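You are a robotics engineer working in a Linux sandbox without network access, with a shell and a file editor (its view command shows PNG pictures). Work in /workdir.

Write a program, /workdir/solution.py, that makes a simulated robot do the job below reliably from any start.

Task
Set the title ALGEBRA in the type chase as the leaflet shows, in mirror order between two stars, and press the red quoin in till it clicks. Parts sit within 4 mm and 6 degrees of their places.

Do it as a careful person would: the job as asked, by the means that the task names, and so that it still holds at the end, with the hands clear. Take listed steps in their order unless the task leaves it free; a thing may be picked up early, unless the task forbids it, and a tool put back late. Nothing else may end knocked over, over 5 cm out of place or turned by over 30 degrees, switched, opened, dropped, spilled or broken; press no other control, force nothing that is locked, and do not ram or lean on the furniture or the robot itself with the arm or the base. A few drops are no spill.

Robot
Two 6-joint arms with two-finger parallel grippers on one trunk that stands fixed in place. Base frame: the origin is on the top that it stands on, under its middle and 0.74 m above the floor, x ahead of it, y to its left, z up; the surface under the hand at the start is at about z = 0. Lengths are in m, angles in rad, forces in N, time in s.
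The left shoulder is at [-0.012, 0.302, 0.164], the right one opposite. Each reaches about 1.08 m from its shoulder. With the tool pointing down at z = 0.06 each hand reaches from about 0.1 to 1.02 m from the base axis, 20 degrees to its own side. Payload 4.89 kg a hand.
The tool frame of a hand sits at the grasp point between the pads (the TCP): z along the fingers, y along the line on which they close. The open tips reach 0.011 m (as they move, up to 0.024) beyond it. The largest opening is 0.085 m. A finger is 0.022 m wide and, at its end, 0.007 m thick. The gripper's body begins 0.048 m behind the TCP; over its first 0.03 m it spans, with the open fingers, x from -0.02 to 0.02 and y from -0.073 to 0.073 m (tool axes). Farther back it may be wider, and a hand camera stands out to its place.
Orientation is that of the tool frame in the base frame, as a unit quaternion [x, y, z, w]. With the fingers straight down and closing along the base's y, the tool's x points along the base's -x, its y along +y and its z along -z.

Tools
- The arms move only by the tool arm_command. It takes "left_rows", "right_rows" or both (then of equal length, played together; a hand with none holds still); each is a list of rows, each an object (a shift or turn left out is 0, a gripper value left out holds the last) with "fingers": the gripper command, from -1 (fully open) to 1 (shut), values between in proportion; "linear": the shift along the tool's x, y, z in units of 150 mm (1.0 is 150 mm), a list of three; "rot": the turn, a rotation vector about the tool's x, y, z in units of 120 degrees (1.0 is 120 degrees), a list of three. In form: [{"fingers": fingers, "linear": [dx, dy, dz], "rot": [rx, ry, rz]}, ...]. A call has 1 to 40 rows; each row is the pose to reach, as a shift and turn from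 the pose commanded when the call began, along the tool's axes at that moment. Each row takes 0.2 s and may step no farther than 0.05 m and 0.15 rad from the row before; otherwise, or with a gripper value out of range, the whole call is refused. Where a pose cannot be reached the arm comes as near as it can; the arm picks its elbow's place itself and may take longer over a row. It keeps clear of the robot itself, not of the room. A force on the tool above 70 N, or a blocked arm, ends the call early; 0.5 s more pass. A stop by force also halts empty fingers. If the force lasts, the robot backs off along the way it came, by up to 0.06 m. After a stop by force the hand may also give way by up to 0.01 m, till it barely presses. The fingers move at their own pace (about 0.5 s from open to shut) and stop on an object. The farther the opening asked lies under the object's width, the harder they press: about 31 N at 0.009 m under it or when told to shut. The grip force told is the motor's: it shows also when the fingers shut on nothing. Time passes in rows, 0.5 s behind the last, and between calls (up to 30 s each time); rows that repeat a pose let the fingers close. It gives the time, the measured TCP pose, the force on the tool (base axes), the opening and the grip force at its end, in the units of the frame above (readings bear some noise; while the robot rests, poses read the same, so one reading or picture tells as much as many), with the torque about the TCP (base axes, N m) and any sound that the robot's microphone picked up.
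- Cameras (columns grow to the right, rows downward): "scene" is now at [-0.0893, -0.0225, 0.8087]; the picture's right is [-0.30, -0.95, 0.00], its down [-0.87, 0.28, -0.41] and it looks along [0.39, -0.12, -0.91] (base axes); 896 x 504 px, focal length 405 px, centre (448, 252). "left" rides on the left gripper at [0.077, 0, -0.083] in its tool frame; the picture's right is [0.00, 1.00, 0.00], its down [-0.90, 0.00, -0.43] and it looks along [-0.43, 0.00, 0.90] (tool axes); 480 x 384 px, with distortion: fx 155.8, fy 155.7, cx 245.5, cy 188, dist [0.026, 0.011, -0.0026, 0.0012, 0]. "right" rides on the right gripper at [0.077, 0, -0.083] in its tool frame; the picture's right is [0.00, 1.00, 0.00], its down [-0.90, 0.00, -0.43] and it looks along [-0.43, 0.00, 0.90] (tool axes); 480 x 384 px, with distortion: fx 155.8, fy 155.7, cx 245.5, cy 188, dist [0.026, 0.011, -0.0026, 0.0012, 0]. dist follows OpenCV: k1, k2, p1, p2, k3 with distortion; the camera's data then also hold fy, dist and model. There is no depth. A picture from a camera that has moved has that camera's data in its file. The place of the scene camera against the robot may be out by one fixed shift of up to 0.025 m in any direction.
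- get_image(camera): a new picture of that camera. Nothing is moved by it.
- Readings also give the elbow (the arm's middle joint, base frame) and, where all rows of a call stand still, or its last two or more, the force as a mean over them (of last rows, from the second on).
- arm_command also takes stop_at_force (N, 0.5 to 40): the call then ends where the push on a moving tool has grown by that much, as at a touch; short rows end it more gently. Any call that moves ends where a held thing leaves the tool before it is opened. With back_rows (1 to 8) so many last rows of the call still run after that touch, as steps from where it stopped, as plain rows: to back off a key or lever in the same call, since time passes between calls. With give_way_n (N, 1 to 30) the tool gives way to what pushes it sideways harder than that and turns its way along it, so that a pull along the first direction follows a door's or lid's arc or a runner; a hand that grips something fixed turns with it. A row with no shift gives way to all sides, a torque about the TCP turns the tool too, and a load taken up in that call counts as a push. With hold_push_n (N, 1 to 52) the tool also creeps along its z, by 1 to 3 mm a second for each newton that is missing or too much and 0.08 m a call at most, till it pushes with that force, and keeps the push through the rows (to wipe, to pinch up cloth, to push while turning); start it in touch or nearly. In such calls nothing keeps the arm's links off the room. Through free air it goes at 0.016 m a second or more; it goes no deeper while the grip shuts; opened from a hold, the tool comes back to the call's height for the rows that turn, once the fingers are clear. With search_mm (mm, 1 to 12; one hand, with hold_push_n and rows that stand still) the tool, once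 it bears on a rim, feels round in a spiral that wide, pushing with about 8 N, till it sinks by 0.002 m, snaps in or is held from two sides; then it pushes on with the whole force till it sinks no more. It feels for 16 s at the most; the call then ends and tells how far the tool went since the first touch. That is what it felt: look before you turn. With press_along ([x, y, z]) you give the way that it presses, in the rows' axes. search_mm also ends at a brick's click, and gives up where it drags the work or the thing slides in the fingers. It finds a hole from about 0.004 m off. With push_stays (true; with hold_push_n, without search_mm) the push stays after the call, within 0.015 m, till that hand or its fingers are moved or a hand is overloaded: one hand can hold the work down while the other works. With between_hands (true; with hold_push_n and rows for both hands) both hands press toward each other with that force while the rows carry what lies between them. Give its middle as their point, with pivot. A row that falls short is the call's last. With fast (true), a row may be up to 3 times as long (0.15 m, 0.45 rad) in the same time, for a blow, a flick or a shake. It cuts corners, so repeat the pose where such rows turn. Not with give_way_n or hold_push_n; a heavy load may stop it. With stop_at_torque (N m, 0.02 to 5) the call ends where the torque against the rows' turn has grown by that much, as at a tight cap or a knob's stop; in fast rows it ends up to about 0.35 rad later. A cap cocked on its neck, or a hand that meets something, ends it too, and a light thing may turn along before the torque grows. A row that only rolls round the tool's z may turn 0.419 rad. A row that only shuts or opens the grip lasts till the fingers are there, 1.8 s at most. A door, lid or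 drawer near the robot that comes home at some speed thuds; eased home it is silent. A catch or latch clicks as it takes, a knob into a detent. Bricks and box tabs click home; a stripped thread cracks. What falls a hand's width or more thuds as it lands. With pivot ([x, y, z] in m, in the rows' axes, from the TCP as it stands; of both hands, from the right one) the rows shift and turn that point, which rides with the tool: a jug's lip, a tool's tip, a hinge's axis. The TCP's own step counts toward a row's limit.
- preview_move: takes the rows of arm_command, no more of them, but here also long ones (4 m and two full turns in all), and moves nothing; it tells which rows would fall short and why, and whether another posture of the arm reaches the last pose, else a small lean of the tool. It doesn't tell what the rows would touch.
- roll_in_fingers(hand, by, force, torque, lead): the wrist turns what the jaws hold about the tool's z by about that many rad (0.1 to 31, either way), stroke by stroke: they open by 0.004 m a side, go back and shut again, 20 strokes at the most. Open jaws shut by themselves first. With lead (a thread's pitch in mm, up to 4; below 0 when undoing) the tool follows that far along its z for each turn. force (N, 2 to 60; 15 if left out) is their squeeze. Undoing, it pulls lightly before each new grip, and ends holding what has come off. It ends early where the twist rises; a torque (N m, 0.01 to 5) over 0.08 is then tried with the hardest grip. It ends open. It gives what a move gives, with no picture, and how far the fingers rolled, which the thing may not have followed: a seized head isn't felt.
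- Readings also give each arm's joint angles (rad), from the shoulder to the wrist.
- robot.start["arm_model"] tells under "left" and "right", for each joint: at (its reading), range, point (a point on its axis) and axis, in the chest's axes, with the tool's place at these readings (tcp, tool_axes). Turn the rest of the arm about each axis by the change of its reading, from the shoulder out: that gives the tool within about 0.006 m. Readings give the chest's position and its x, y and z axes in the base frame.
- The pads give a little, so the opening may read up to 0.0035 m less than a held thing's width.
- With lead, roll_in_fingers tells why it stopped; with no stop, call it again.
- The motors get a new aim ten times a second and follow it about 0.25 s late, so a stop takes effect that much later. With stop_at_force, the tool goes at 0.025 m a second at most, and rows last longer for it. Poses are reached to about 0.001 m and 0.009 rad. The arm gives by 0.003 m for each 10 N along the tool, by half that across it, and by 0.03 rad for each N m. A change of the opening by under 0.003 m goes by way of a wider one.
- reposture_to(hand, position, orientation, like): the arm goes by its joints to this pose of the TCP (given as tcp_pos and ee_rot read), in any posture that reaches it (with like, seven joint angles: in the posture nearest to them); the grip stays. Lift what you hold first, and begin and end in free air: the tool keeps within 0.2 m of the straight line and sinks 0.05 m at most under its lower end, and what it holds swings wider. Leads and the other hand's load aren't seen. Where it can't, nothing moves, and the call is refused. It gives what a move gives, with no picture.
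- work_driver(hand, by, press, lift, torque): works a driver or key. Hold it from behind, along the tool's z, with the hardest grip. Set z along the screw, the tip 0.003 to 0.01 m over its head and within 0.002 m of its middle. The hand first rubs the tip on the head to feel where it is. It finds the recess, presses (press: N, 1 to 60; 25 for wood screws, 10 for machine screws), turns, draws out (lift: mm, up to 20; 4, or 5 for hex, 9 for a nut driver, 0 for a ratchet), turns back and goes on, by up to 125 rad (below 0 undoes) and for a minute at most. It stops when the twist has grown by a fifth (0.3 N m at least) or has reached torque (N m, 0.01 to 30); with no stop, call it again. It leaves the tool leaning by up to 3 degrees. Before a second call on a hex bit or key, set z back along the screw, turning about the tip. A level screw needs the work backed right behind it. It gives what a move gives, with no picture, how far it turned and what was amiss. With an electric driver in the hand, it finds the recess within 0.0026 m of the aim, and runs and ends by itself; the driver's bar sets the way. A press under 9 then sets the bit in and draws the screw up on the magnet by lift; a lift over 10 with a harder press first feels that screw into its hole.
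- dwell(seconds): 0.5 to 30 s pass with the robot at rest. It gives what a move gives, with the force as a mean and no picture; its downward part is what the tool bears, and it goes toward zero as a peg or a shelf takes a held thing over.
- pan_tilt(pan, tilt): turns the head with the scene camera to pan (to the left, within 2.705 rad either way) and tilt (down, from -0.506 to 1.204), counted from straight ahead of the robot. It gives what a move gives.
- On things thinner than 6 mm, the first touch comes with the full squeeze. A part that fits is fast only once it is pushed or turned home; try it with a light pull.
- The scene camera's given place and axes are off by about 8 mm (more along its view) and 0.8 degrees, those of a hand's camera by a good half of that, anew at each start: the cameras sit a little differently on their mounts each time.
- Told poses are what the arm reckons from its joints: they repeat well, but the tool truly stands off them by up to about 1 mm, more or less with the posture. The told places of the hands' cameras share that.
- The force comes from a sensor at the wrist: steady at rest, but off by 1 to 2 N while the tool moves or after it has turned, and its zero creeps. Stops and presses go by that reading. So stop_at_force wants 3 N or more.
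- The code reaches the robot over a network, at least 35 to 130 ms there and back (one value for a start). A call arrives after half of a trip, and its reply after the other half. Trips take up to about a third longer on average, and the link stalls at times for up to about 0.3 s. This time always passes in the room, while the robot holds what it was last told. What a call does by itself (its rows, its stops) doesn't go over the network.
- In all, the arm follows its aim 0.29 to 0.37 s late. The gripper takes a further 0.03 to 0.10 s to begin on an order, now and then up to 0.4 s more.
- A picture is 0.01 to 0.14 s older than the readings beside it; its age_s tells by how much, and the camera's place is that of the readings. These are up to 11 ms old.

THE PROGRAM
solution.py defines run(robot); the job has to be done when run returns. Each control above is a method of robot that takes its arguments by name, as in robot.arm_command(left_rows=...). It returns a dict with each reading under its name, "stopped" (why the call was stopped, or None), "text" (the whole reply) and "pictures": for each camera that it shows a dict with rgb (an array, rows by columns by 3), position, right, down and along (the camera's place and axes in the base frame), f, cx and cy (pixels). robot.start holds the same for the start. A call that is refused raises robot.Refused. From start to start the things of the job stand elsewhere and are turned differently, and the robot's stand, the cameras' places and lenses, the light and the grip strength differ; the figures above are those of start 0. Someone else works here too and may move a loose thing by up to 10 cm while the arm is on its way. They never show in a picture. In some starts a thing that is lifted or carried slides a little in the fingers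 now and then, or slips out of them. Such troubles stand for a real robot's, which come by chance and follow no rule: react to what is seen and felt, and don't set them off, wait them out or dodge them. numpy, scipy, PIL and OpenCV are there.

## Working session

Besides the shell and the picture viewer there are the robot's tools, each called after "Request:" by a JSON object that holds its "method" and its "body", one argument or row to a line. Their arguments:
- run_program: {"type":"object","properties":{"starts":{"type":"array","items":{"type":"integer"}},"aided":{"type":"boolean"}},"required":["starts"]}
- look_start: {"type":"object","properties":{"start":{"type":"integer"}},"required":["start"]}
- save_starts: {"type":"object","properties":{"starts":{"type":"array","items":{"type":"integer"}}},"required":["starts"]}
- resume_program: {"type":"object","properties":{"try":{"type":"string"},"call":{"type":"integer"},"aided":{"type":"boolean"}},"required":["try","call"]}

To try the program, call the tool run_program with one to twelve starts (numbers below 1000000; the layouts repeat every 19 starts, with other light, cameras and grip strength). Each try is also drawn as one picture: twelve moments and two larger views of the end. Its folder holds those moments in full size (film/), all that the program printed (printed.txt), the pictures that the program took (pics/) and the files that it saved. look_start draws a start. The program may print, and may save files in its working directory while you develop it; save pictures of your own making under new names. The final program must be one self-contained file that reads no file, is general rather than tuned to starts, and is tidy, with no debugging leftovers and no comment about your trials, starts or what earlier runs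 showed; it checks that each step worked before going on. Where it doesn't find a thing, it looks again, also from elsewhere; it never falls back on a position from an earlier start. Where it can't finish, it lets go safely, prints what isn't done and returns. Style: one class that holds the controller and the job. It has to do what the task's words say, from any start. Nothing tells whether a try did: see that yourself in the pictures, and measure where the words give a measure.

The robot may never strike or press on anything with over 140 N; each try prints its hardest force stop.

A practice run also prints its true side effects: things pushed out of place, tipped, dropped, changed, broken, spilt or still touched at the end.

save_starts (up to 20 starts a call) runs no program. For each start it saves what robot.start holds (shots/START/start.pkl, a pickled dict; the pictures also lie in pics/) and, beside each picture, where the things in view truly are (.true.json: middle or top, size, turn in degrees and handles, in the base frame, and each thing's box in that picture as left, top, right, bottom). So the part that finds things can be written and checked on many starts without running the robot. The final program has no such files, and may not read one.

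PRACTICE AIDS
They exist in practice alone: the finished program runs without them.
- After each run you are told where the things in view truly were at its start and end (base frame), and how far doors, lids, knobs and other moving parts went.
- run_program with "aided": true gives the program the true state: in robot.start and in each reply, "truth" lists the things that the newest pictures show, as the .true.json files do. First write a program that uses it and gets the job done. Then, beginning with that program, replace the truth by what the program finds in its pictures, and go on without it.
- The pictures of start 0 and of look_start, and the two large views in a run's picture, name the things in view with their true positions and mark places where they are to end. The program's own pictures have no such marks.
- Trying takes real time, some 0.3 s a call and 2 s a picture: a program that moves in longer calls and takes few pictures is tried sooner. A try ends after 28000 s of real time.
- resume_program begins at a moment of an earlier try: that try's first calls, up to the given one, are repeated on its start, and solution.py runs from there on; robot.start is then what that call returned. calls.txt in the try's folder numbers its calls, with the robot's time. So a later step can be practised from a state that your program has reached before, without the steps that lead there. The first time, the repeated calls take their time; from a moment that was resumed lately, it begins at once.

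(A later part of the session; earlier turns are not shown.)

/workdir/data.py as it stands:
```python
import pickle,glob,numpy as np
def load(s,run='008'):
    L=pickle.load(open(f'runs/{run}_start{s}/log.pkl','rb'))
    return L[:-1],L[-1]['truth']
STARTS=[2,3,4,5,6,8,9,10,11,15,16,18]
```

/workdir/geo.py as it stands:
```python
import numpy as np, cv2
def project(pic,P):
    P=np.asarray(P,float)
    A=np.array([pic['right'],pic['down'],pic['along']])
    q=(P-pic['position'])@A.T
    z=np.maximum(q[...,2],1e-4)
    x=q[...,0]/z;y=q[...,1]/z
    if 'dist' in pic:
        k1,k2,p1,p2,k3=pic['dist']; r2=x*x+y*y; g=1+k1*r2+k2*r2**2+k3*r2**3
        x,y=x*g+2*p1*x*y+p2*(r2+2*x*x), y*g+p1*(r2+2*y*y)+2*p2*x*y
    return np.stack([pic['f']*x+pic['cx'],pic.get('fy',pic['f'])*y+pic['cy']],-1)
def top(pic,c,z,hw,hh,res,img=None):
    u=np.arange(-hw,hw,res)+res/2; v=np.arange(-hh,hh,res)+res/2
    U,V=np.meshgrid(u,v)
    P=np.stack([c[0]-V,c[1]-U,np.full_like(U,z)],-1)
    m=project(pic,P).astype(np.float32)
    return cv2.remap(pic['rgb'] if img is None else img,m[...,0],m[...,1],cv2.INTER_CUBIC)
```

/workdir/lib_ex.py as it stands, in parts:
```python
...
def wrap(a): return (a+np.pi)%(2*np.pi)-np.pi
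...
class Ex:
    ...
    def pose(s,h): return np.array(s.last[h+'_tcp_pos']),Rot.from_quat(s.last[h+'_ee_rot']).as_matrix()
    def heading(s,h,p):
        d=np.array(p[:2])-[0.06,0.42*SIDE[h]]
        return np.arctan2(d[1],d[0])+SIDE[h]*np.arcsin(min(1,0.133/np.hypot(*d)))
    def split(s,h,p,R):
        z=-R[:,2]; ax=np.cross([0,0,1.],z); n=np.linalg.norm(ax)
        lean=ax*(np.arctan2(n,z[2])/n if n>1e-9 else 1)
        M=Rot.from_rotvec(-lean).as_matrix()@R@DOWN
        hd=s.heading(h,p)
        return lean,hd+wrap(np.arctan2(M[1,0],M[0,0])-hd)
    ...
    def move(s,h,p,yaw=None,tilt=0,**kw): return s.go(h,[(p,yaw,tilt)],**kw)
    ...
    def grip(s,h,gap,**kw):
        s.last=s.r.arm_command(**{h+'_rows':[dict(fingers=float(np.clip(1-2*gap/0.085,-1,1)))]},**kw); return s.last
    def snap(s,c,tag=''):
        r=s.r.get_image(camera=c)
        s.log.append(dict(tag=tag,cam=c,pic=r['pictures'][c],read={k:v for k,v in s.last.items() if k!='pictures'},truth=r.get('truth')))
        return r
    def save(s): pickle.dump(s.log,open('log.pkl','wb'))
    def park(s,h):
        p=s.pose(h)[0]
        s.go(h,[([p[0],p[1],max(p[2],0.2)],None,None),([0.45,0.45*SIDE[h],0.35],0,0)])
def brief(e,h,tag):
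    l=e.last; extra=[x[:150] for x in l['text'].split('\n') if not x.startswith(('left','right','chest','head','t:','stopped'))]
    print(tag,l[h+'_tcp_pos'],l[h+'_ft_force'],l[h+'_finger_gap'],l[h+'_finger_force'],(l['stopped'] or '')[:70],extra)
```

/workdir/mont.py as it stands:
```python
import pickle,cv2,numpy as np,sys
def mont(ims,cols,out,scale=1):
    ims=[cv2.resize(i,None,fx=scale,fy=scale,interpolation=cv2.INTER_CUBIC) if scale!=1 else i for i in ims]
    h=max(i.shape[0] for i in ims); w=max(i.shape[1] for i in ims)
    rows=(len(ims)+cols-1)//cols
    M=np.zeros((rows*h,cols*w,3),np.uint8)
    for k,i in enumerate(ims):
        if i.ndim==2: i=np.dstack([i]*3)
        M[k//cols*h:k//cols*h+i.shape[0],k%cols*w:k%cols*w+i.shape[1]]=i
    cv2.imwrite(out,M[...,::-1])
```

View /workdir/v/a.png

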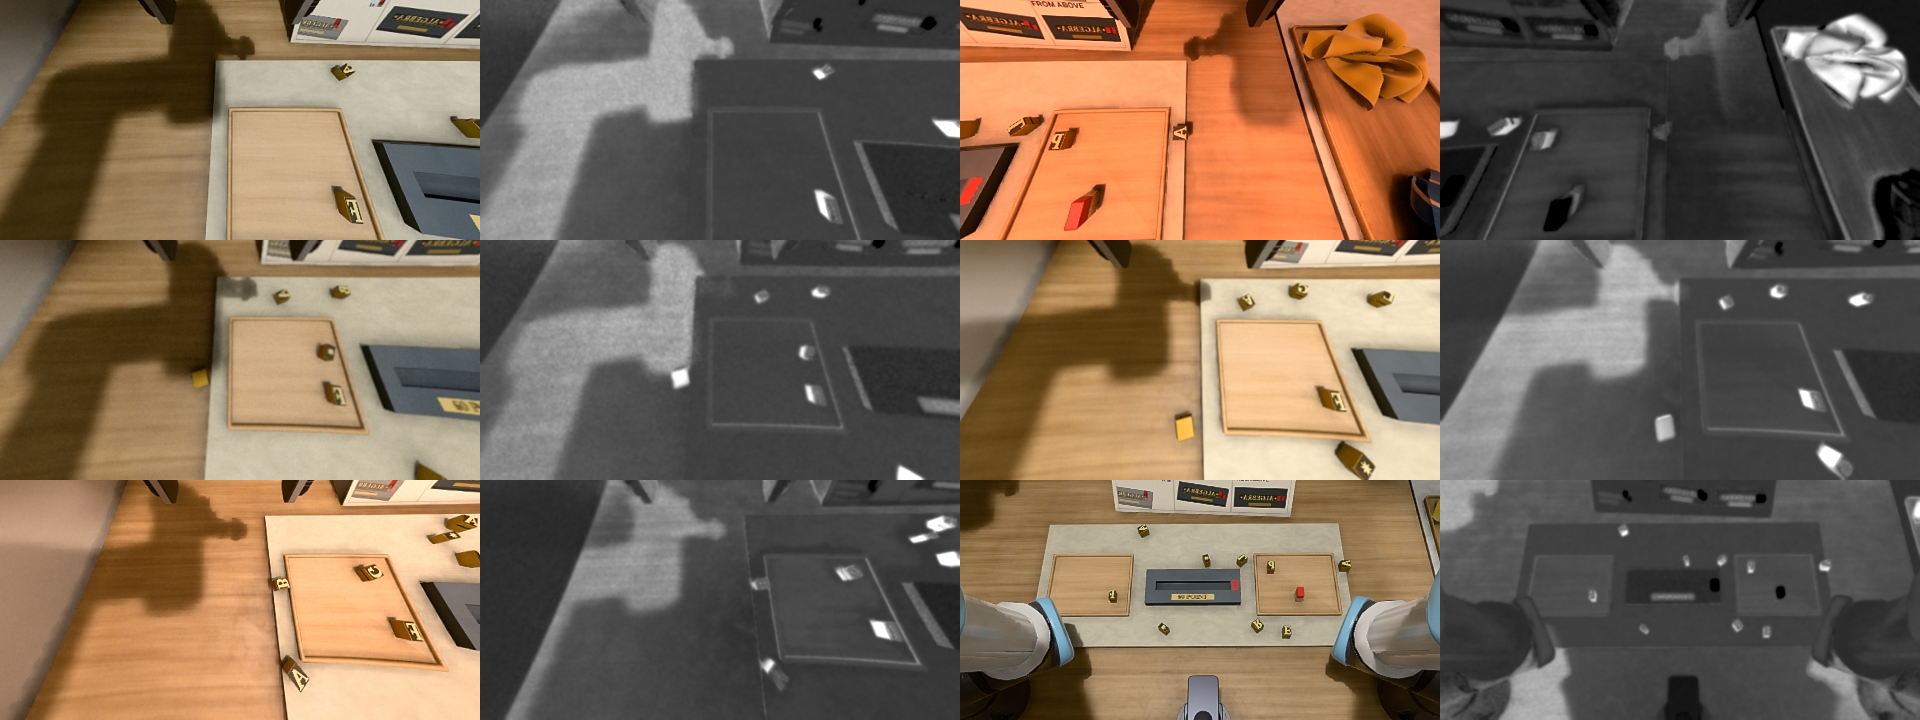

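```bash
cd /workdir; cat > t2.py <<'EOF'
from mont import *
from geo import *
from data import *
from scipy.spatial.transform import Rotation as Rot
from scipy.optimize import least_squares
from scipy.ndimage import map_coordinates
def corr(pic,c):
    A=np.array([pic['right'],pic['down'],pic['along']]); p=dict(pic)
    p['position']=pic['position']+c[:3]@A
    p['right'],p['down'],p['along']=Rot.from_rotvec(c[3:]).as_matrix().T@A
    return p
def frame(q): 
    a=q[2]; return np.array([q[0],q[1],0.030]),np.array([[np.cos(a),np.sin(a),0],[-np.sin(a),np.cos(a),0]])
# u0,u1,v0,v1 (mm), polarity inside-bright
G={'label':[-45,45,-34,-20.5],'red':[84.5,96.5,-11,11],'top':[-102,102,-40,40],'slot':[-80,80,-11,11]}
def feats(pic):
    f=cv2.GaussianBlur(pic['rgb'].astype(np.float32),(0,0),0.5)
    g=np.log(f[...,:2].mean(-1)+40); r=np.log(f[...,0]+40)-np.log(f[...,1]+40)
    return {'label':g,'red':r,'top':-g,'slot':g}
def samples(name,g):
    u0,u1,v0,v1=g; out=[]
    for k,(fix,ax,sg,a,b) in enumerate(((u0,0,-1,v0,v1),(u1,0,1,v0,v1),(v0,1,-1,u0,u1),(v1,1,1,u0,u1))):
        t=np.linspace(a+2,b-2,max(5,int((b-a)/4)))
        for x in t:
            p=[0,0];p[ax]=fix;p[1-ax]=x;n=[0,0];n[ax]=sg; out.append(p+n+[k])
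    return np.array(out,float)
def ray_plane(pic,px):
    K=np.array([[pic['f'],0,pic['cx']],[0,pic['fy'],pic['cy']],[0,0,1]])
    n=cv2.undistortPointsIter(px.reshape(-1,1,2),K,np.array(pic['dist']),None,None,(3,40,1e-9)).reshape(-1,2)
    return np.c_[n,np.ones(len(n))]
def onplane(pic,d,z=0.03):
    D=d@np.array([pic['right'],pic['down'],pic['along']]); return pic['position']+D*((z-pic['position'][2])/D[:,2])[:,None]
def measure(pic,F,q,rng,G):
    o,E=frame(q); out=[]
    for ni,name in enumerate(G):
        S=samples(name,G[name]); t=np.arange(-rng,rng+.01,0.1)
        uv=S[:,None,:2]+t[None,:,None]*S[:,None,2:4]
        px=project(pic,o+uv@E/1000)
        I=map_coordinates(F[name],[px[...,1],px[...,0]],order=3,cval=np.nan)
        d=-(np.roll(I,-4,1)-np.roll(I,4,1))[:,4:-4]
        if name=='slot': d=np.abs(d)
        d=np.nan_to_num(d); k=d.argmax(1); ok=(k>0)&(k<d.shape[1]-1)&(d.max(1)>0.08)&(px[...,1].max(1)<212)&(px.min((1,2))>2)&(px[...,0].max(1)<477)
        i=np.where(ok)[0]
        if len(i): out.append(np.c_[ray_plane(pic,px[i,k[i]+4]),np.full(len(i),ni),S[i,4]])
    return np.vstack(out) if out else np.zeros((0,5))
def resid(pic,M,q,Garr):
    o,E=frame(q); uv=(onplane(pic,M[:,:3])-o)@E.T*1000
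    k=M[:,4].astype(int); return uv[np.arange(len(k)),k//2]-Garr[M[:,3].astype(int),k]
def coarse(pic,ch):
    im=np.log(top(pic,ch,0.03,0.13,0.07,0.001).astype(np.float32)[...,:2].mean(-1)+40)
    T=np.ones((96,220),np.float32); T[8:88,8:212]=0; T[48+20:48+34,110-45:110+45]=1
    r=cv2.matchTemplate(im,T,cv2.TM_CCOEFF_NORMED); j,i=np.unravel_index(r.argmax(),r.shape)
    return np.array([ch[0]-(j-22)*.001,ch[1]-(i-20)*.001,-np.pi/2])
if __name__=='__main__':
  out={}; geos=[]
  for s in STARTS:
    L,T=load(s)
    c=[t for t in T if t['name']=='type chase']
    ch=np.array(c[0]['centre']) if c else np.array([t for t in T if t['name']=='brass p letter'][0]['centre'])+[-0.044,0.17,0]
    for h in('left','right'):
        V=[l['pic'] for l in L if l['tag']=='cal' and l['cam']==h]; F=[feats(p) for p in V]
        G3={k:G[k] for k in('label','red','top')}
        Ms=[measure(p,f,coarse(p,ch),5,G3) for p,f in zip(V,F)]
        x=np.r_[np.zeros(6),ch[0],ch[1],-np.pi/2,np.array(list(G.values())).ravel()]
        g0=x[9:].copy()
        for it,rng in enumerate((3,2,1.5,0)):
            def fun(x):
                Ga=x[9:].reshape(4,4)
                return np.concatenate([resid(corr(p,x[:6]),M,x[6:9],Ga) for p,M in zip(V,Ms)]+[(x[9:]-g0)*(0.03 if it else 3),[100*(Ga[2,0]+Ga[2,1]),100*(Ga[2,2]+Ga[2,3])]])
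            r=least_squares(fun,x,loss='cauchy',f_scale=0.3 if it else 1,x_scale=np.r_[[1e-3]*3,[5e-3]*3,1e-3,1e-3,5e-3,[1]*16]); x=r.x
            if rng: Ms=[measure(corr(p,x[:6]),f,x[6:9],rng,dict(zip(G,x[9:].reshape(4,4)))) for p,f in zip(V,F)]
        print(s,h,len(r.fun),'mad %.2f'%np.median(abs(r.fun)),(x[:3]*1000).round(1),np.degrees(x[3:6]).round(2),((x[6:8]-ch[:2])*1000).round(2),np.degrees(x[8]).round(2))
        geos.append(x[9:]); out[s,h]=x[:9]
  print(np.median(geos,0).reshape(4,4).round(2)); print(np.std(geos,0).reshape(4,4).round(2))
  pickle.dump(out,open('cal.pkl','wb'))
EOF
time python3 t2.py
```

```text
2 left 1106 mad 0.11 [-2.  -0.2 -0.8] [-0.17  0.07 -0.32] [ 0.77 -0.48] -89.82
2 right 1353 mad 0.20 [ 2.7 -3.6  0.1] [ 0.18 -0.27 -0.  ] [0.2  0.86] -89.98
3 left 1108 mad 0.12 [ 1.5 -1.7  2.5] [-0.34  0.36 -0.37] [-0.55  0.69] -89.57
3 right 1406 mad 0.20 [-0.7  1.1  3.6] [-0.05 -0.22  0.42] [-1.23 -0.12] -89.85
4 left 1097 mad 0.10 [-2.3  0.2 -2.9] [-0.42 -0.07 -0.04] [-1.34 -0.44] -89.81
4 right 1381 mad 0.11 [ 0.5  2.9 -3.8] [ 0.07 -0.53  0.07] [0.37 0.23] -89.94
5 left 1032 mad 0.21 [ 2.5 -1.3 -5.5] [-0.1  -0.43 -0.37] [-0.29  0.97] -89.63
5 right 1398 mad 0.12 [-2.8  5.2  9.3] [0.02 0.21 0.2 ] [-1.37  0.06] -90.19
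6 left 1098 mad 0.16 [ 2.   0.3 -5.5] [-0.46  0.54 -0.46] [ 1.04 -0.15] -89.8
6 right 1335 mad 0.19 [ 2.3 -0.1  1.8] [ 0.14 -0.55 -0.59] [0.13 0.93] -89.95
8 left 1200 mad 0.11 [-2.7 -0.8 -9.4] [ 0.17 -0.08  0.43] [-1.11  0.95] -90.24
8 right 1404 mad 0.19 [0.7 1.4 3.4] [-0.16  0.11 -0.07] [-0.09  0.11] -90.17
9 left 1128 mad 0.13 [-3.   2.2 -5.2] [-0.38 -0.11 -0.  ] [-0.06 -0.98] -89.89
9 right 1410 mad 0.12 [ 4.6  2.6 -9.2] [-0.13 -0.29 -0.23] [0.47 0.05] -89.69
10 left 913 mad 0.19 [ 3.4 -4.  -2.9] [ 0.13 -0.23 -0.48] [-0.08 -1.33] -89.82
10 right 942 mad 0.11 [-1.  -0.4  0.9] [-0.33  0.32 -0.37] [ 0.75 -0.31] -89.78
11 left 1058 mad 0.18 [-0.2 -0.9  0.7] [-0.02 -0.14 -0.29] [-0.67 -0.86] -89.88
11 right 1357 mad 0.19 [ 5.8 -0.3 -2.7] [-0.33  0.09 -0.04] [ 1.17 -0.1 ] -90.04
15 left 1141 mad 0.12 [-4.7  4.3  2.2] [-0.32  0.03 -0.54] [-0.44  0.3 ] -89.5
15 right 1413 mad 0.18 [-4.9  2.  -3.2] [-0.4   0.22 -0.02] [-0.61  0.36] -89.96
16 left 1089 mad 0.12 [ 2.8 -1.1  4. ] [-0.62  0.17 -0.33] [-1.11 -0.51] -89.8
16 right 1440 mad 0.12 [ 3.5  1.4 -6. ] [-0.3   0.28  0.11] [ 0.77 -0.13] -89.95
18 left 1196 mad 0.10 [-1.8  0.2 -4.1] [ 0.4   0.1  -0.34] [0.72 0.  ] -89.82
18 right 1434 mad 0.11 [-2.5  1.4  7.4] [ 0.2  -0.16 -0.34] [0.38 0.74] -90.14
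[[ -45.41   45.39  -33.76  -20.07]
 [  83.7    96.45  -11.35   11.43]
 [-101.52  101.52  -39.67   39.67]
 [ -79.69   79.85  -10.92   10.9 ]]
[[0.23 0.2  0.13 0.17]
 [0.28 0.34 0.33 0.22]
 [0.25 0.25 0.12 0.12]
 [0.35 0.29 0.06 0.1 ]]
real	0m22.332s
user	0m37.306s
sys	0m0.264s
```

```bash
cd /workdir; cat > t3.py <<'EOF'
from t2 import *
cal=pickle.load(open('cal.pkl','rb'))
def patch(pic,o,e1,e2,hw,hh,res):
    u=np.arange(-hw,hw-1e-9,res)+res/2; v=np.arange(-hh,hh-1e-9,res)+res/2
    U,V=np.meshgrid(u,v); m=project(pic,o+(U[...,None]*e1-V[...,None]*e2)/1000).astype(np.float32)
    return cv2.remap(pic['rgb'].astype(np.float32),m[...,0],m[...,1],cv2.INTER_CUBIC),m
def views():
    for s in STARTS:
        L,T=load(s)
        for l in L:
            if l['tag'] in('part','cal','lying'):
                p=corr(l['pic'],cal[s,l['cam']][:6])
                for t in T:
                    if t['name'].startswith(('brass','star','quoin')) and not t['tilt']:
                        yield s,p,t
def kind(t): return t['name'][6].upper() if t['name'].startswith('brass') else t['name'].split()[0]
if __name__=='__main__':
  P={}
  for s,p,t in views():
    a=np.radians(t['yaw']); ex=np.array([np.cos(a),np.sin(a),0]); ey=np.array([-ex[1],ex[0],0])
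    o=np.r_[t['centre'][:2],t['foot_top_z'][1]+0.0003]
    d=p['position']-o
    if np.linalg.norm(d)>0.16: continue
    im,m=patch(p,o,ex,ey,15,15,0.1)
    if m.min()<3 or m[...,0].max()>476 or m[...,1].max()>205: continue
    P.setdefault(kind(t),[]).append(im)
  out={}; ims=[]
  for k,v in P.items():
    g=[np.ascontiguousarray(i[...,1] if k!='quoin' else i[...,0]-i[...,1]) for i in v]
    avg=np.mean([(i-i[50:250,80:220].mean())/i[50:250,80:220].std() for i in g],0)
    mask=np.zeros((300,300),np.uint8); w={'star':50,'L':62,'F':62,'quoin':100}.get(k,72); mask[50 if k!='quoin' else 20:250 if k!='quoin' else 280,150-w:150+w]=1
    for it in range(4):
        Ws=[];keep=[]
        for i,c in zip(g,v):
            W=np.eye(2,3,dtype=np.float32)
            try: cc,W=cv2.findTransformECC(i,avg.astype(np.float32),W,cv2.MOTION_EUCLIDEAN,(3,50,1e-5),mask,5)
            except cv2.error: continue
            Ws.append(W); keep.append((cc,i,c))
        thr=np.percentile([x[0] for x in keep],40)
        mean=np.mean([W for W,x in zip(Ws,keep) if x[0]>=thr],0); Minv=np.linalg.inv(np.vstack([mean,[0,0,1]]))
        A=[];C=[]
        for W,(cc,i,c) in zip(Ws,keep):
            if cc<thr: continue
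            W=(Minv@np.vstack([W,[0,0,1]]))[:2]
            a=cv2.warpAffine(i,W,(300,300),borderMode=cv2.BORDER_REPLICATE); A.append((a-a[mask>0].mean())/a[mask>0].std()); C.append(cv2.warpAffine(c,W,(300,300),borderMode=cv2.BORDER_REPLICATE))
        avg=np.mean(A,0)
    print(k,len(v),round(thr,3)); out[k]=avg; ims.append(np.clip(np.mean(C,0),0,255).astype(np.uint8))
  pickle.dump(out,open('avg.pkl','wb')); mont(ims,5,'v/a.png',1)
EOF
time python3 t3.py
```

```text
L 14 0.967
G 12 0.972
F 13 0.982
B 12 0.983
star 35 0.952
A 34 0.971
P 25 0.967
E 25 0.968
quoin 21 0.969
R 11 0.988
real	0m43.740s
user	0m42.841s
sys	0m0.894s
```

View /workdir/v/a.png

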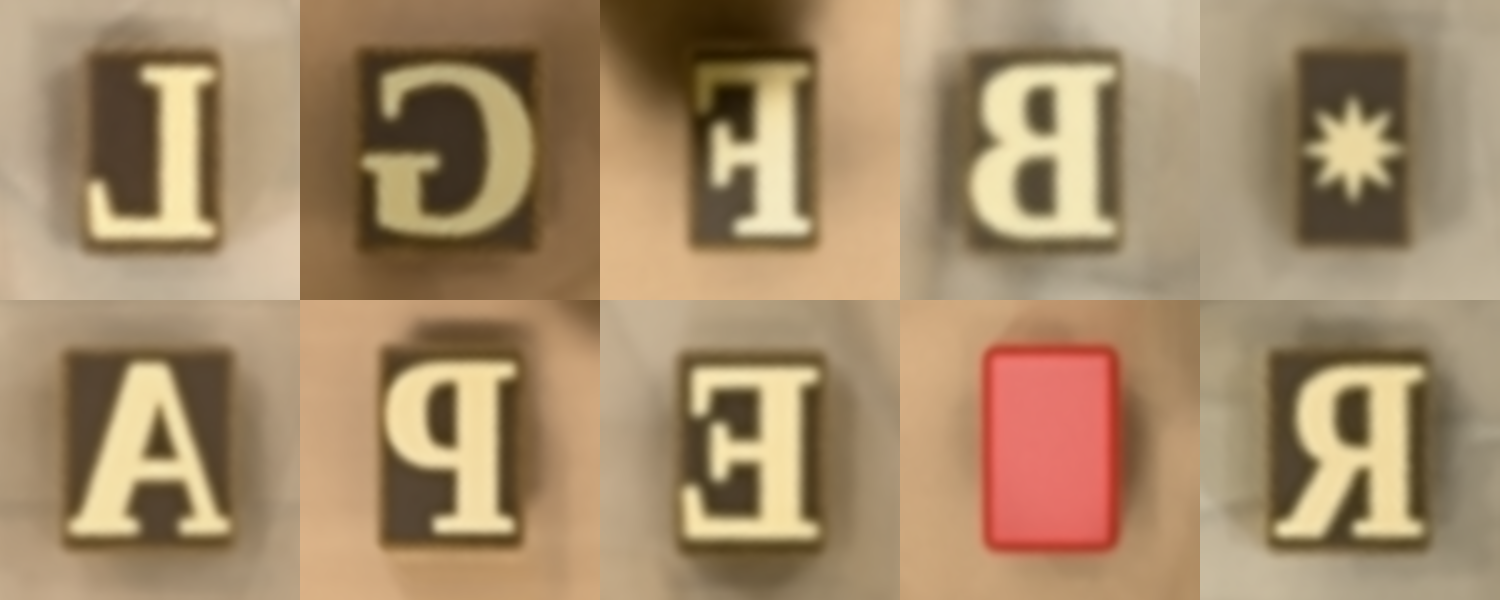

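```bash
cd /workdir; cat > t4.py <<'EOF'
from t3 import *
A=pickle.load(open('avg.pkl','rb'))
W={'star':12,'A':18,'R':17,'B':16,'E':16,'G':19,'L':14,'F':14,'P':15}
GL={}; ims=[]
for k,w in W.items():
    a=A[k].copy()
    if k=='F':  # even out the shadow along the stem
        a=a-np.percentile(a[60:240,95:215],2); prof=cv2.GaussianBlur(a[:,100:205].max(1)[:,None],(0,0),4); a[68:232]/= (prof[68:232]/prof.max()); a[:68]/=prof[70]/prof.max(); a[232:]/=prof[228]/prof.max()
    inner=a[60:240,150-int(w*4.4):150+int(w*4.4)]
    lo,hi=np.percentile(inner,8),np.percentile(inner,95 if k!='star' else 97)
    m=(a>(lo+hi)/2).astype(np.uint8)
    n,lab=cv2.connectedComponents(m); ids,c=np.unique(lab[70:230,110:190][m[70:230,110:190]>0],return_counts=True)
    m=(lab==ids[c.argmax()]).astype(np.uint8)
    cs,_=cv2.findContours(m,cv2.RETR_CCOMP,cv2.CHAIN_APPROX_NONE)
    cs=[c for c in cs if len(c)>30]; pts=np.vstack(cs)[:,0]; mid=(pts.min(0)+pts.max(0))/2
    row=a[[52,53,54,55,245,246,247,248]] 
    polys=[np.round((cv2.approxPolyDP(c,3.0,True)[:,0]-mid)*[1,-1]).astype(int) for c in cs]
    GL[k]=polys
    # face edges from the smallest gradient-based estimate
    gx=np.gradient(a,axis=1); gy=np.gradient(a,axis=0)
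    pl=gx[50:250].mean(0); pv=gy[:,150-w*4:150+w*4].mean(1)
    l=pl[:150-w*5+9].argmin(); r=150+w*5-9+pl[150+w*5-9:].argmax(); t=pv[:52].argmin(); b=248+pv[248:].argmax()
    print(k,'bbox mid',mid-149.5,'size',pts.max(0)-pts.min(0)+1,'face',(l+r)/2-149.5,(t+b)/2-149.5,r-l,b-t,[len(p) for p in polys])
    im=np.zeros((300,300),np.uint8); cv2.fillPoly(im,[p*[1,-1]+150 for p in polys],255); ims.append(im)
pickle.dump(GL,open('gl.pkl','wb'))
# side faces
S={}
for s,p,t in views():
    k=kind(t); k='quoin' if k=='quoin' else 'star' if k=='star' else 'A' if k=='A' else None
    if not k: continue
    a=np.radians(t['yaw']); ex=np.array([np.cos(a),np.sin(a),0]); ey=np.array([-ex[1],ex[0],0]); c=np.r_[t['centre'][:2],np.mean(t['foot_top_z'])]
    for name,n,e,d in(('-y',-ey,ex,.0105),('+y',ey,-ex,.0105),('+x',ex,ey,t['size'][0]/2),('-x',-ex,-ey,t['size'][0]/2)):
        v=p['position']-c; dist=np.linalg.norm(v)
        if v@n/dist>0.5 and abs(v@e)/dist<0.3 and dist<0.24:
            im,m=patch(p,c+n*d,e,np.array([0,0,1.]),15,20,0.14)
            if m.min()>3 and m[...,0].max()<476 and m[...,1].max()<205: S.setdefault((k,name),[]).append(im)
ims=[cv2.resize(i,(214,214)) for i in ims]+[np.zeros((5,5),np.uint8)]*3
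for k in sorted(S): print(k,len(S[k])); ims.append(np.clip(np.mean(S[k],0)*1.4,0,255).astype(np.uint8))
mont(ims,6,'v/a.png',1)
EOF
python3 t4.py
```

```text
star bbox mid [ 3.5 -0.5] size [89 93] face 2.5 -0.5 110 198 [17]
A bbox mid [-1. -1.] size [162 174] face -3.0 -0.5 169 198 [21, 5]
R bbox mid [-1.   1.5] size [150 173] face -1.0 1.5 161 202 [24, 8]
B bbox mid [-7.  1.] size [146 174] face -20.5 1.0 188 205 [20, 8, 8]
E bbox mid [0. 3.] size [138 172] face 0.0 2.0 151 203 [32]
G bbox mid [-2.  0.] size [174 172] face 0.0 -1.5 183 200 [34]
L bbox mid [1.5 3. ] size [129 174] face -15.0 2.5 173 204 [20]
F bbox mid [0. 0.] size [300 300] face 3.0 0.0 131 201 [48]
P bbox mid [-0.5 -2.5] size [131 171] face 1.0 -15.0 145 229 [19, 9]
('A', '+x') 1
('A', '+y') 7
('A', '-y') 7
('quoin', '+x') 1
('star', '+x') 5
('star', '+y') 1
('star', '-x') 10
```

View /workdir/v/a.png

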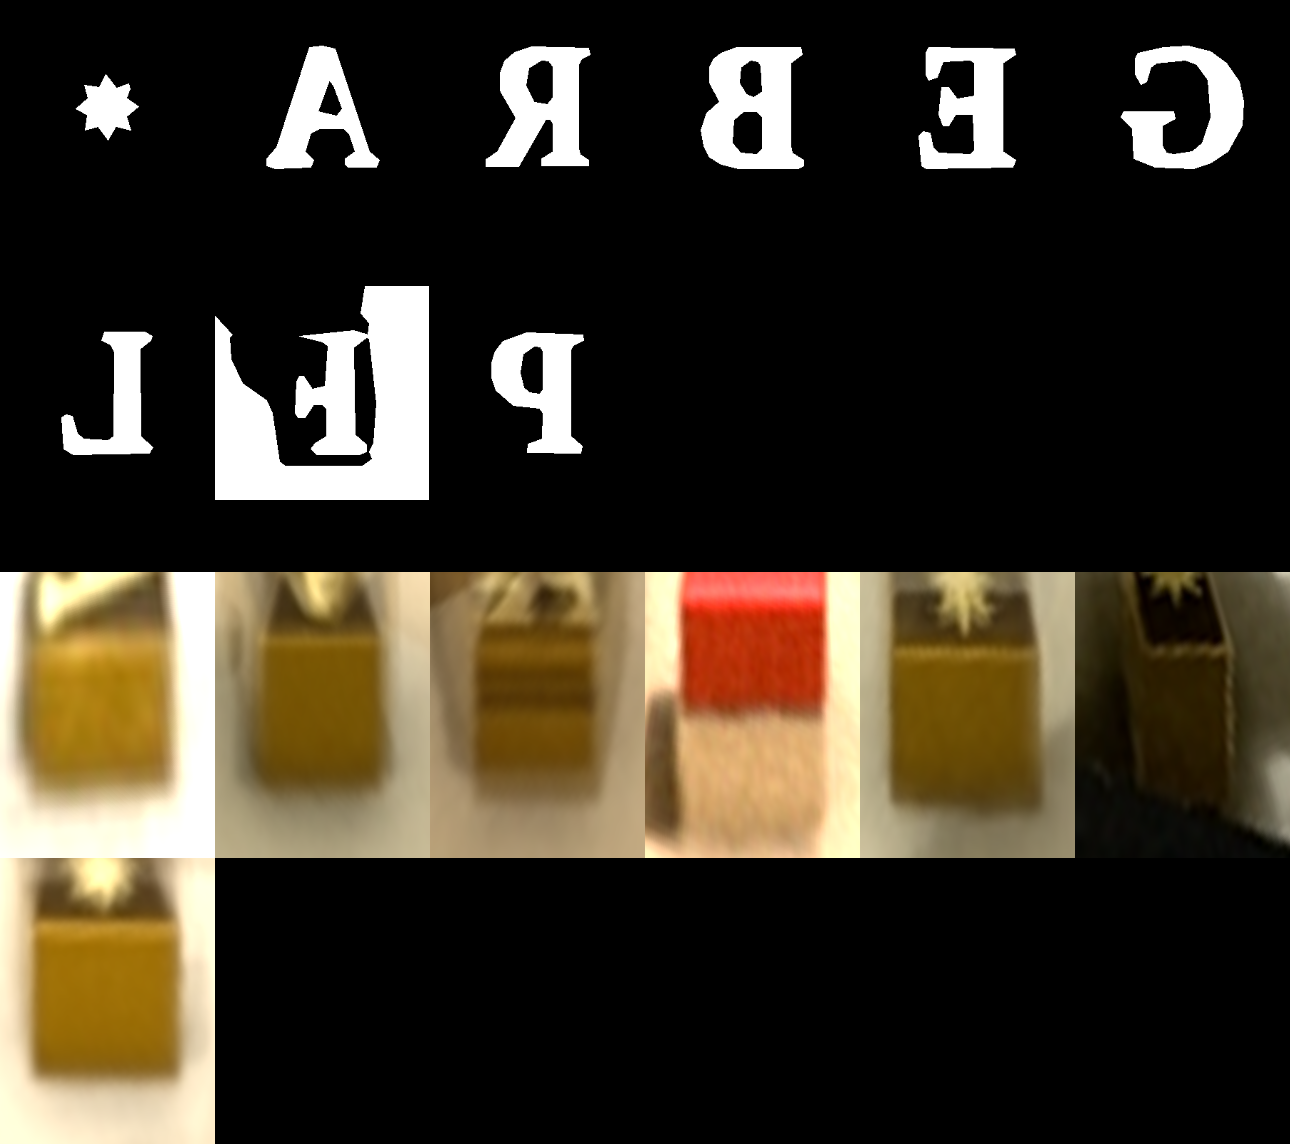

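```bash
cd /workdir
cat lib_ex.py > solution.py; cat >> solution.py <<'EOF'
def run(robot):
    e=Ex(robot); h='right'
    e.park('left')
    T=robot.start['truth']
    ch=np.array([t for t in T if t['name']=='type chase'][0]['centre'])
    def fine(p,yaw):
        e.move(h,p,yaw)
        for i in range(2):
            if np.linalg.norm(e.pose(h)[0]-p)>0.00015: e.move(h,p,yaw)
    def near(t,across,off=0):
        py=np.radians(t['yaw']); g=np.array(t['centre'])+off*np.array([np.cos(py),np.sin(py),0]); yaw=py+(np.pi/2 if across else 0); fl=False
        if abs(wrap(yaw-e.heading(h,g)))>2.0: yaw+=np.pi; fl=True
        e.move(h,[g[0],g[1],0.10],yaw,fingers=0.25)
        e.move(h,[g[0],g[1],t['foot_top_z'][1]+0.0135],yaw); e.grip(h,0); return fl
    seen=set()
    for t in T:
        if t['name'].startswith(('brass','star','quoin')) and t['name'] not in seen and t['name'][6] not in 'fp' if len(t['name'])>6 else True:
            if not t['name'].startswith(('brass','star','quoin')) or t['centre'][1]>0.27: continue
            seen.add(t['name']); near(t,True); robot_r=e.move(h,e.pose(h)[0]); print(t['name'],e.last[h+'_finger_gap'],e.last[h+'_finger_force']); e.grip(h,0.032)
            p=e.pose(h)[0]; e.move(h,[p[0],p[1],0.10])
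    t=[t for t in T if t['name']=='brass a letter'][0]
    fl=near(t,False,0.003); pl=np.pi/2 if fl else -np.pi/2
    p=e.pose(h)[0]; e.move(h,[p[0],p[1],0.10]); e.move(h,[ch[0],ch[1],0.10],pl)
    for dx in (0,0.3,0.6,0.9,1.3,1.8,-0.3,-0.6,-0.9,-1.3,-1.8):
        fine([ch[0]+dx/1000,ch[1],0.069],pl); p=e.pose(h)[0]; f0=e.last[h+'_ft_force']
        e.move(h,p-[0,0,0.014],step=0.002,stop_at_force=4); q=e.pose(h)[0]
        print('dx',dx,((p-ch)*1000).round(1)[:2],((q-ch)*1000).round(1)[:2],'z',q[2],f0,e.last[h+'_ft_force'],bool(e.last['stopped']))
        e.move(h,[q[0],q[1],0.069])
    for dx in (1.2,-1.5):
        fine([ch[0]+dx/1000,ch[1],0.068],pl); t0=e.last['t']
        e.last=robot.arm_command(right_rows=[{}]*3,hold_push_n=8,search_mm=3); brief(e,h,'search'); print(e.last['t']-t0,[l for l in e.last['text'].split('\n') if 'felt' in l or 'search' in l or 'touch' in l])
        q=e.pose(h)[0]; e.move(h,[q[0],q[1],0.069])
    e.snap(h,'held')
    fine([ch[0],ch[1],0.069],pl); e.move(h,[ch[0],ch[1],0.058])
    for d in([0.003,0,0],[-0.003,0,0]):
        e.move(h,np.r_[ch[:2],0.058]+d,step=0.0005,stop_at_force=4); brief(e,h,'wall')
    fine(np.r_[ch[:2],0.058],pl)
    for d in([0,0.085,0],[0,-0.085,0]):
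        e.move(h,np.r_[ch[:2],0.058]+d,step=0.005,stop_at_force=8); brief(e,h,'end')
    e.move(h,np.r_[ch[:2],0.058]); e.grip(h,0.03); e.move(h,np.r_[ch[:2],0.10])
    t=[t for t in T if t['name']=='quoin'][0]
    fl=near(t,False,0.0); pl=np.pi/2 if fl else -np.pi/2
    p=e.pose(h)[0]; e.move(h,[p[0],p[1],0.10]); e.move(h,[ch[0],ch[1]-0.0725,0.10],pl); fine([ch[0],ch[1]-0.0722,0.080],pl)
    for k in range(16):
        p=e.pose(h)[0]; e.move(h,p-[0,0,0.001]); brief(e,h,'q')
        if e.last[h+'_ft_force'][2]>25 or 'heard' in e.last['text']: break
    p=e.pose(h)[0]; e.move(h,p+[0,0,0.003],stop_at_force=6,step=0.001); brief(e,h,'pull')
    e.grip(h,0.03); e.move(h,p+[0,0,0.05]); e.snap(h,'end'); e.save()
EOF
```

```text
(no output)
```

Request:
{"method": "run_program", "body": {
  "starts": [1],
  "aided": true
}}

```text
start 1: the program ran to its end; ended at 253 s after 151 calls; force stops 0; side effects: none; picture: runs/009_start1/film.png
truly, at the start (base frame, m): star ornament middle [0.242, -0.064, 0.024], turned -55.0 degrees; brass a letter middle [0.34, -0.273, 0.028], turned 68.0 degrees; brass r letter middle [0.284, -0.348, 0.012], turned -161.0 degrees; brass b letter middle [0.231, 0.027, 0.024], turned -133.0 degrees; brass e letter middle [0.469, -0.059, 0.024], turned 49.0 degrees; brass g letter middle [0.406, 0.353, 0.024], turned -43.0 degrees; brass l letter middle [0.271, 0.361, 0.024], turned 74.0 degrees; brass a letter middle [0.259, 0.097, 0.024], turned 136.0 degrees; star ornament middle [0.435, 0.159, 0.024], turned 115.0 degrees; quoin middle [0.358, -0.22, 0.033], turned -29.0 degrees; leaflet middle [0.626, -0.028, 0.133], turned -89.0 degrees; brass p letter middle [0.381, -0.147, 0.028], turned -92.0 degrees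; brass f letter middle [0.313, 0.193, 0.028], turned -90.0 degrees; type chase middle [0.337, 0.023, 0.021], turned -90.0 degrees; cream work board middle [0.357, 0.023, 0.011], turned -90.0 degrees
truly, at the end (base frame, m): star ornament middle [0.243, -0.065, 0.024], turned -55.0 degrees; brass a letter middle [0.339, 0.027, 0.032], turned -91.0 degrees; brass r letter middle [0.284, -0.348, 0.012], turned -162.0 degrees; brass b letter middle [0.231, 0.027, 0.024], turned -133.0 degrees; brass e letter middle [0.469, -0.059, 0.024], turned 49.0 degrees; brass g letter middle [0.406, 0.353, 0.024], turned -43.0 degrees; brass l letter middle [0.271, 0.361, 0.024], turned 74.0 degrees; brass a letter middle [0.259, 0.097, 0.024], turned 136.0 degrees; star ornament middle [0.435, 0.159, 0.024], turned 115.0 degrees; quoin middle [0.339, -0.048, 0.037], turned -90.0 degrees; type chase middle [0.34, 0.021, 0.021], turned -91.0 degrees; cream work board middle [0.357, 0.023, 0.011], turned -90.0 degrees; brass p letter middle [0.381, -0.147, 0.028], turned -92.0 degrees; brass f letter middle [0.313, 0.193, 0.028], turned -90.0 degrees; leaflet middle [0.626, -0.028, 0.133], turned -89.0 degrees
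-0.1, 0.6] True
dx -0.6 [-0.9  0.4] [-0.6  0.7] z 0.057 [0.1, 0.4, -0.6] [-0.4, -0.7, 0.6] True
dx -0.9 [-1.  -0.2] [-0.5  0. ] z 0.0572 [0.2, -0.8, -1.3] [-0.2, 0.7, 1.2] True
dx -1.3 [-1.2  0. ] [-0.7  0.2] z 0.0574 [-0.2, 0.1, -0.4] [-0.3, -0.1, 0.6] True
dx -1.8 [-2.4 -0.1] [-2.2  0.2] z 0.0671 [-0.3, 0.5, -0.6] [0.4, -0.2, 0.1] True
search [0.3361, 0.0214, 0.0571] [0.2, -0.7, 0.6] 0.0211 35.7 stopped in row 3 (right hand): it sank and bears again, or is held fro ['the right tool went since the first touch: [-0.0027, -0.0024, -0.0099]']
6.400000000000006 ['the right tool went since the first touch: [-0.0027, -0.0024, -0.0099]']
search [0.3357, 0.0255, 0.0572] [0.3, 0.4, -0.1] 0.0211 36.0 stopped in row 3 (right hand): it sank and bears again, or is held fro ['the right tool went since the first touch: [-0.0001, 0.0021, 0.0001]']
7.600000000000023 ['the right tool went since the first touch: [-0.0001, 0.0021, 0.0001]']
wall [0.3367, 0.0233, 0.0667] [0.7, 0.0, 0.8] 0.0211 36.2 stopped in row 3 (right hand): the force on the tool changed by as muc []
wall [0.3351, 0.0246, 0.0614] [3.9, 0.5, -0.7] 0.0211 35.9 stopped in row 14 (right hand): the force on the tool changed by as mu []
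end [0.3388, 0.0931, 0.0579] [0.0, 0.0, -0.7] 0.0211 35.6 stopped in row 17 (right hand): the force on the tool changed by as mu []
end [0.3384, -0.0479, 0.0586] [-0.7, -0.2, -0.1] 0.0211 36.1 stopped in row 32 (right hand): the force on the tool changed by as mu []
q [0.3371, -0.0498, 0.0788] [-0.2, 0.1, -0.3] 0.0211 35.6  []
q [0.3369, -0.0497, 0.0776] [0.3, 0.2, -0.4] 0.0211 35.8  []
q [0.337, -0.0497, 0.0777] [0.0, 0.2, -0.5] 0.0211 35.9  []
q [0.3372, -0.0497, 0.0771] [1.4, 0.3, 1.9] 0.0211 36.1  []
q [0.3378, -0.0497, 0.0751] [3.9, 0.2, -0.7] 0.0211 36.1  []
q [0.3378, -0.0496, 0.0746] [3.5, -0.1, 1.5] 0.0211 35.5  []
q [0.3378, -0.0496, 0.0737] [3.8, 0.1, 1.1] 0.0211 35.7  []
q [0.3378, -0.0494, 0.0729] [3.5, 0.4, 1.1] 0.0211 35.3  []
q [0.3379, -0.0492, 0.0714] [3.6, -0.2, 1.1] 0.0211 35.9  []
q [0.3379, -0.0491, 0.0709] [3.3, 0.1, 0.7] 0.0211 36.0  []
q [0.3379, -0.0485, 0.0697] [3.3, 0.1, 1.2] 0.0211 35.8  []
q [0.3379, -0.0491, 0.0685] [3.3, -0.2, 0.6] 0.0211 36.1  []
q [0.3379, -0.049, 0.0682] [3.2, 0.0, 0.4] 0.0211 35.8  []
q [0.3379, -0.0489, 0.0679] [2.4, -0.4, 4.3] 0.0211 36.3  []
q [0.3379, -0.0488, 0.0678] [1.9, -1.1, 7.8] 0.0211 35.5  []
q [0.3379, -0.0487, 0.0678] [2.0, -1.2, 7.8] 0.0211 36.0  []
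pull [0.3378, -0.0491, 0.0679] [2.3, 1.9, 1.6] 0.0211 36.3  []
```

```bash
cd /workdir; d=$(ls -d runs/*_start1 | tail -1); head -25 $d/printed.txt | cut -c1-260
```

```text
star ornament 0.0124 36.2
brass a letter 0.018 35.8
["right hand out of reach, approached as far as the arm can: row 2 (row 2: the arm would meet the robot's body; short by 0.008 m and 0.0 rad)"]
brass r letter 0.017 35.7
brass b letter 0.0164 35.8
brass e letter 0.0155 35.6
quoin 0.0139 35.7
dx 0 [0.8 0.6] [0.9 0.4] z 0.0672 [0.8, 4.3, -3.3] [0.2, -0.3, 0.2] True
dx 0.3 [-0.3  0.4] [-0.6  0.5] z 0.0661 [0.1, -0.2, -0.8] [-0.8, -0.1, -0.4] True
dx 0.6 [0.2 0.7] [0.2 1. ] z 0.0671 [0.1, 0.3, -0.6] [0.4, 0.1, 0.6] True
dx 0.9 [ 1.2 -0.1] [ 1.2 -0.4] z 0.067 [0.3, 0.5, -0.9] [0.5, -0.3, 0.5] True
dx 1.3 [1.  0.7] [1.2 0.9] z 0.0669 [0.1, -0.4, -0.1] [0.1, 0.3, 0.1] True
dx 1.8 [ 2.  -0.2] [ 1.9 -0.1] z 0.067 [-0.2, -0.4, -0.9] [0.5, 0.2, 0.5] True
dx -0.3 [0.2 0. ] [-0.3  0.5] z 0.0666 [0.3, 0.0, -0.6] [-1.1, -0.1, 0.6] True
dx -0.6 [-0.9  0.4] [-0.6  0.7] z 0.057 [0.1, 0.4, -0.6] [-0.4, -0.7, 0.6] True
dx -0.9 [-1.  -0.2] [-0.5  0. ] z 0.0572 [0.2, -0.8, -1.3] [-0.2, 0.7, 1.2] True
dx -1.3 [-1.2  0. ] [-0.7  0.2] z 0.0574 [-0.2, 0.1, -0.4] [-0.3, -0.1, 0.6] True
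dx -1.8 [-2.4 -0.1] [-2.2  0.2] z 0.0671 [-0.3, 0.5, -0.6] [0.4, -0.2, 0.1] True
search [0.3361, 0.0214, 0.0571] [0.2, -0.7, 0.6] 0.0211 35.7 stopped in row 3 (right hand): it sank and bears again, or is held fro ['the right tool went since the first touch: [-0.0027, -0.0024, -0.0099]']
6.400000000000006 ['the right tool went since the first touch: [-0.0027, -0.0024, -0.0099]']
search [0.3357, 0.0255, 0.0572] [0.3, 0.4, -0.1] 0.0211 36.0 stopped in row 3 (right hand): it sank and bears again, or is held fro ['the right tool went since the first touch: [-0.0001, 0.0021, 0.0001]']
7.600000000000023 ['the right tool went since the first touch: [-0.0001, 0.0021, 0.0001]']
wall [0.3367, 0.0233, 0.0667] [0.7, 0.0, 0.8] 0.0211 36.2 stopped in row 3 (right hand): the force on the tool changed by as muc []
wall [0.3351, 0.0246, 0.0614] [3.9, 0.5, -0.7] 0.0211 35.9 stopped in row 14 (right hand): the force on the tool changed by as mu []
end [0.3388, 0.0931, 0.0579] [0.0, 0.0, -0.7] 0.0211 35.6 stopped in row 17 (right hand): the force on the tool changed by as mu []
```

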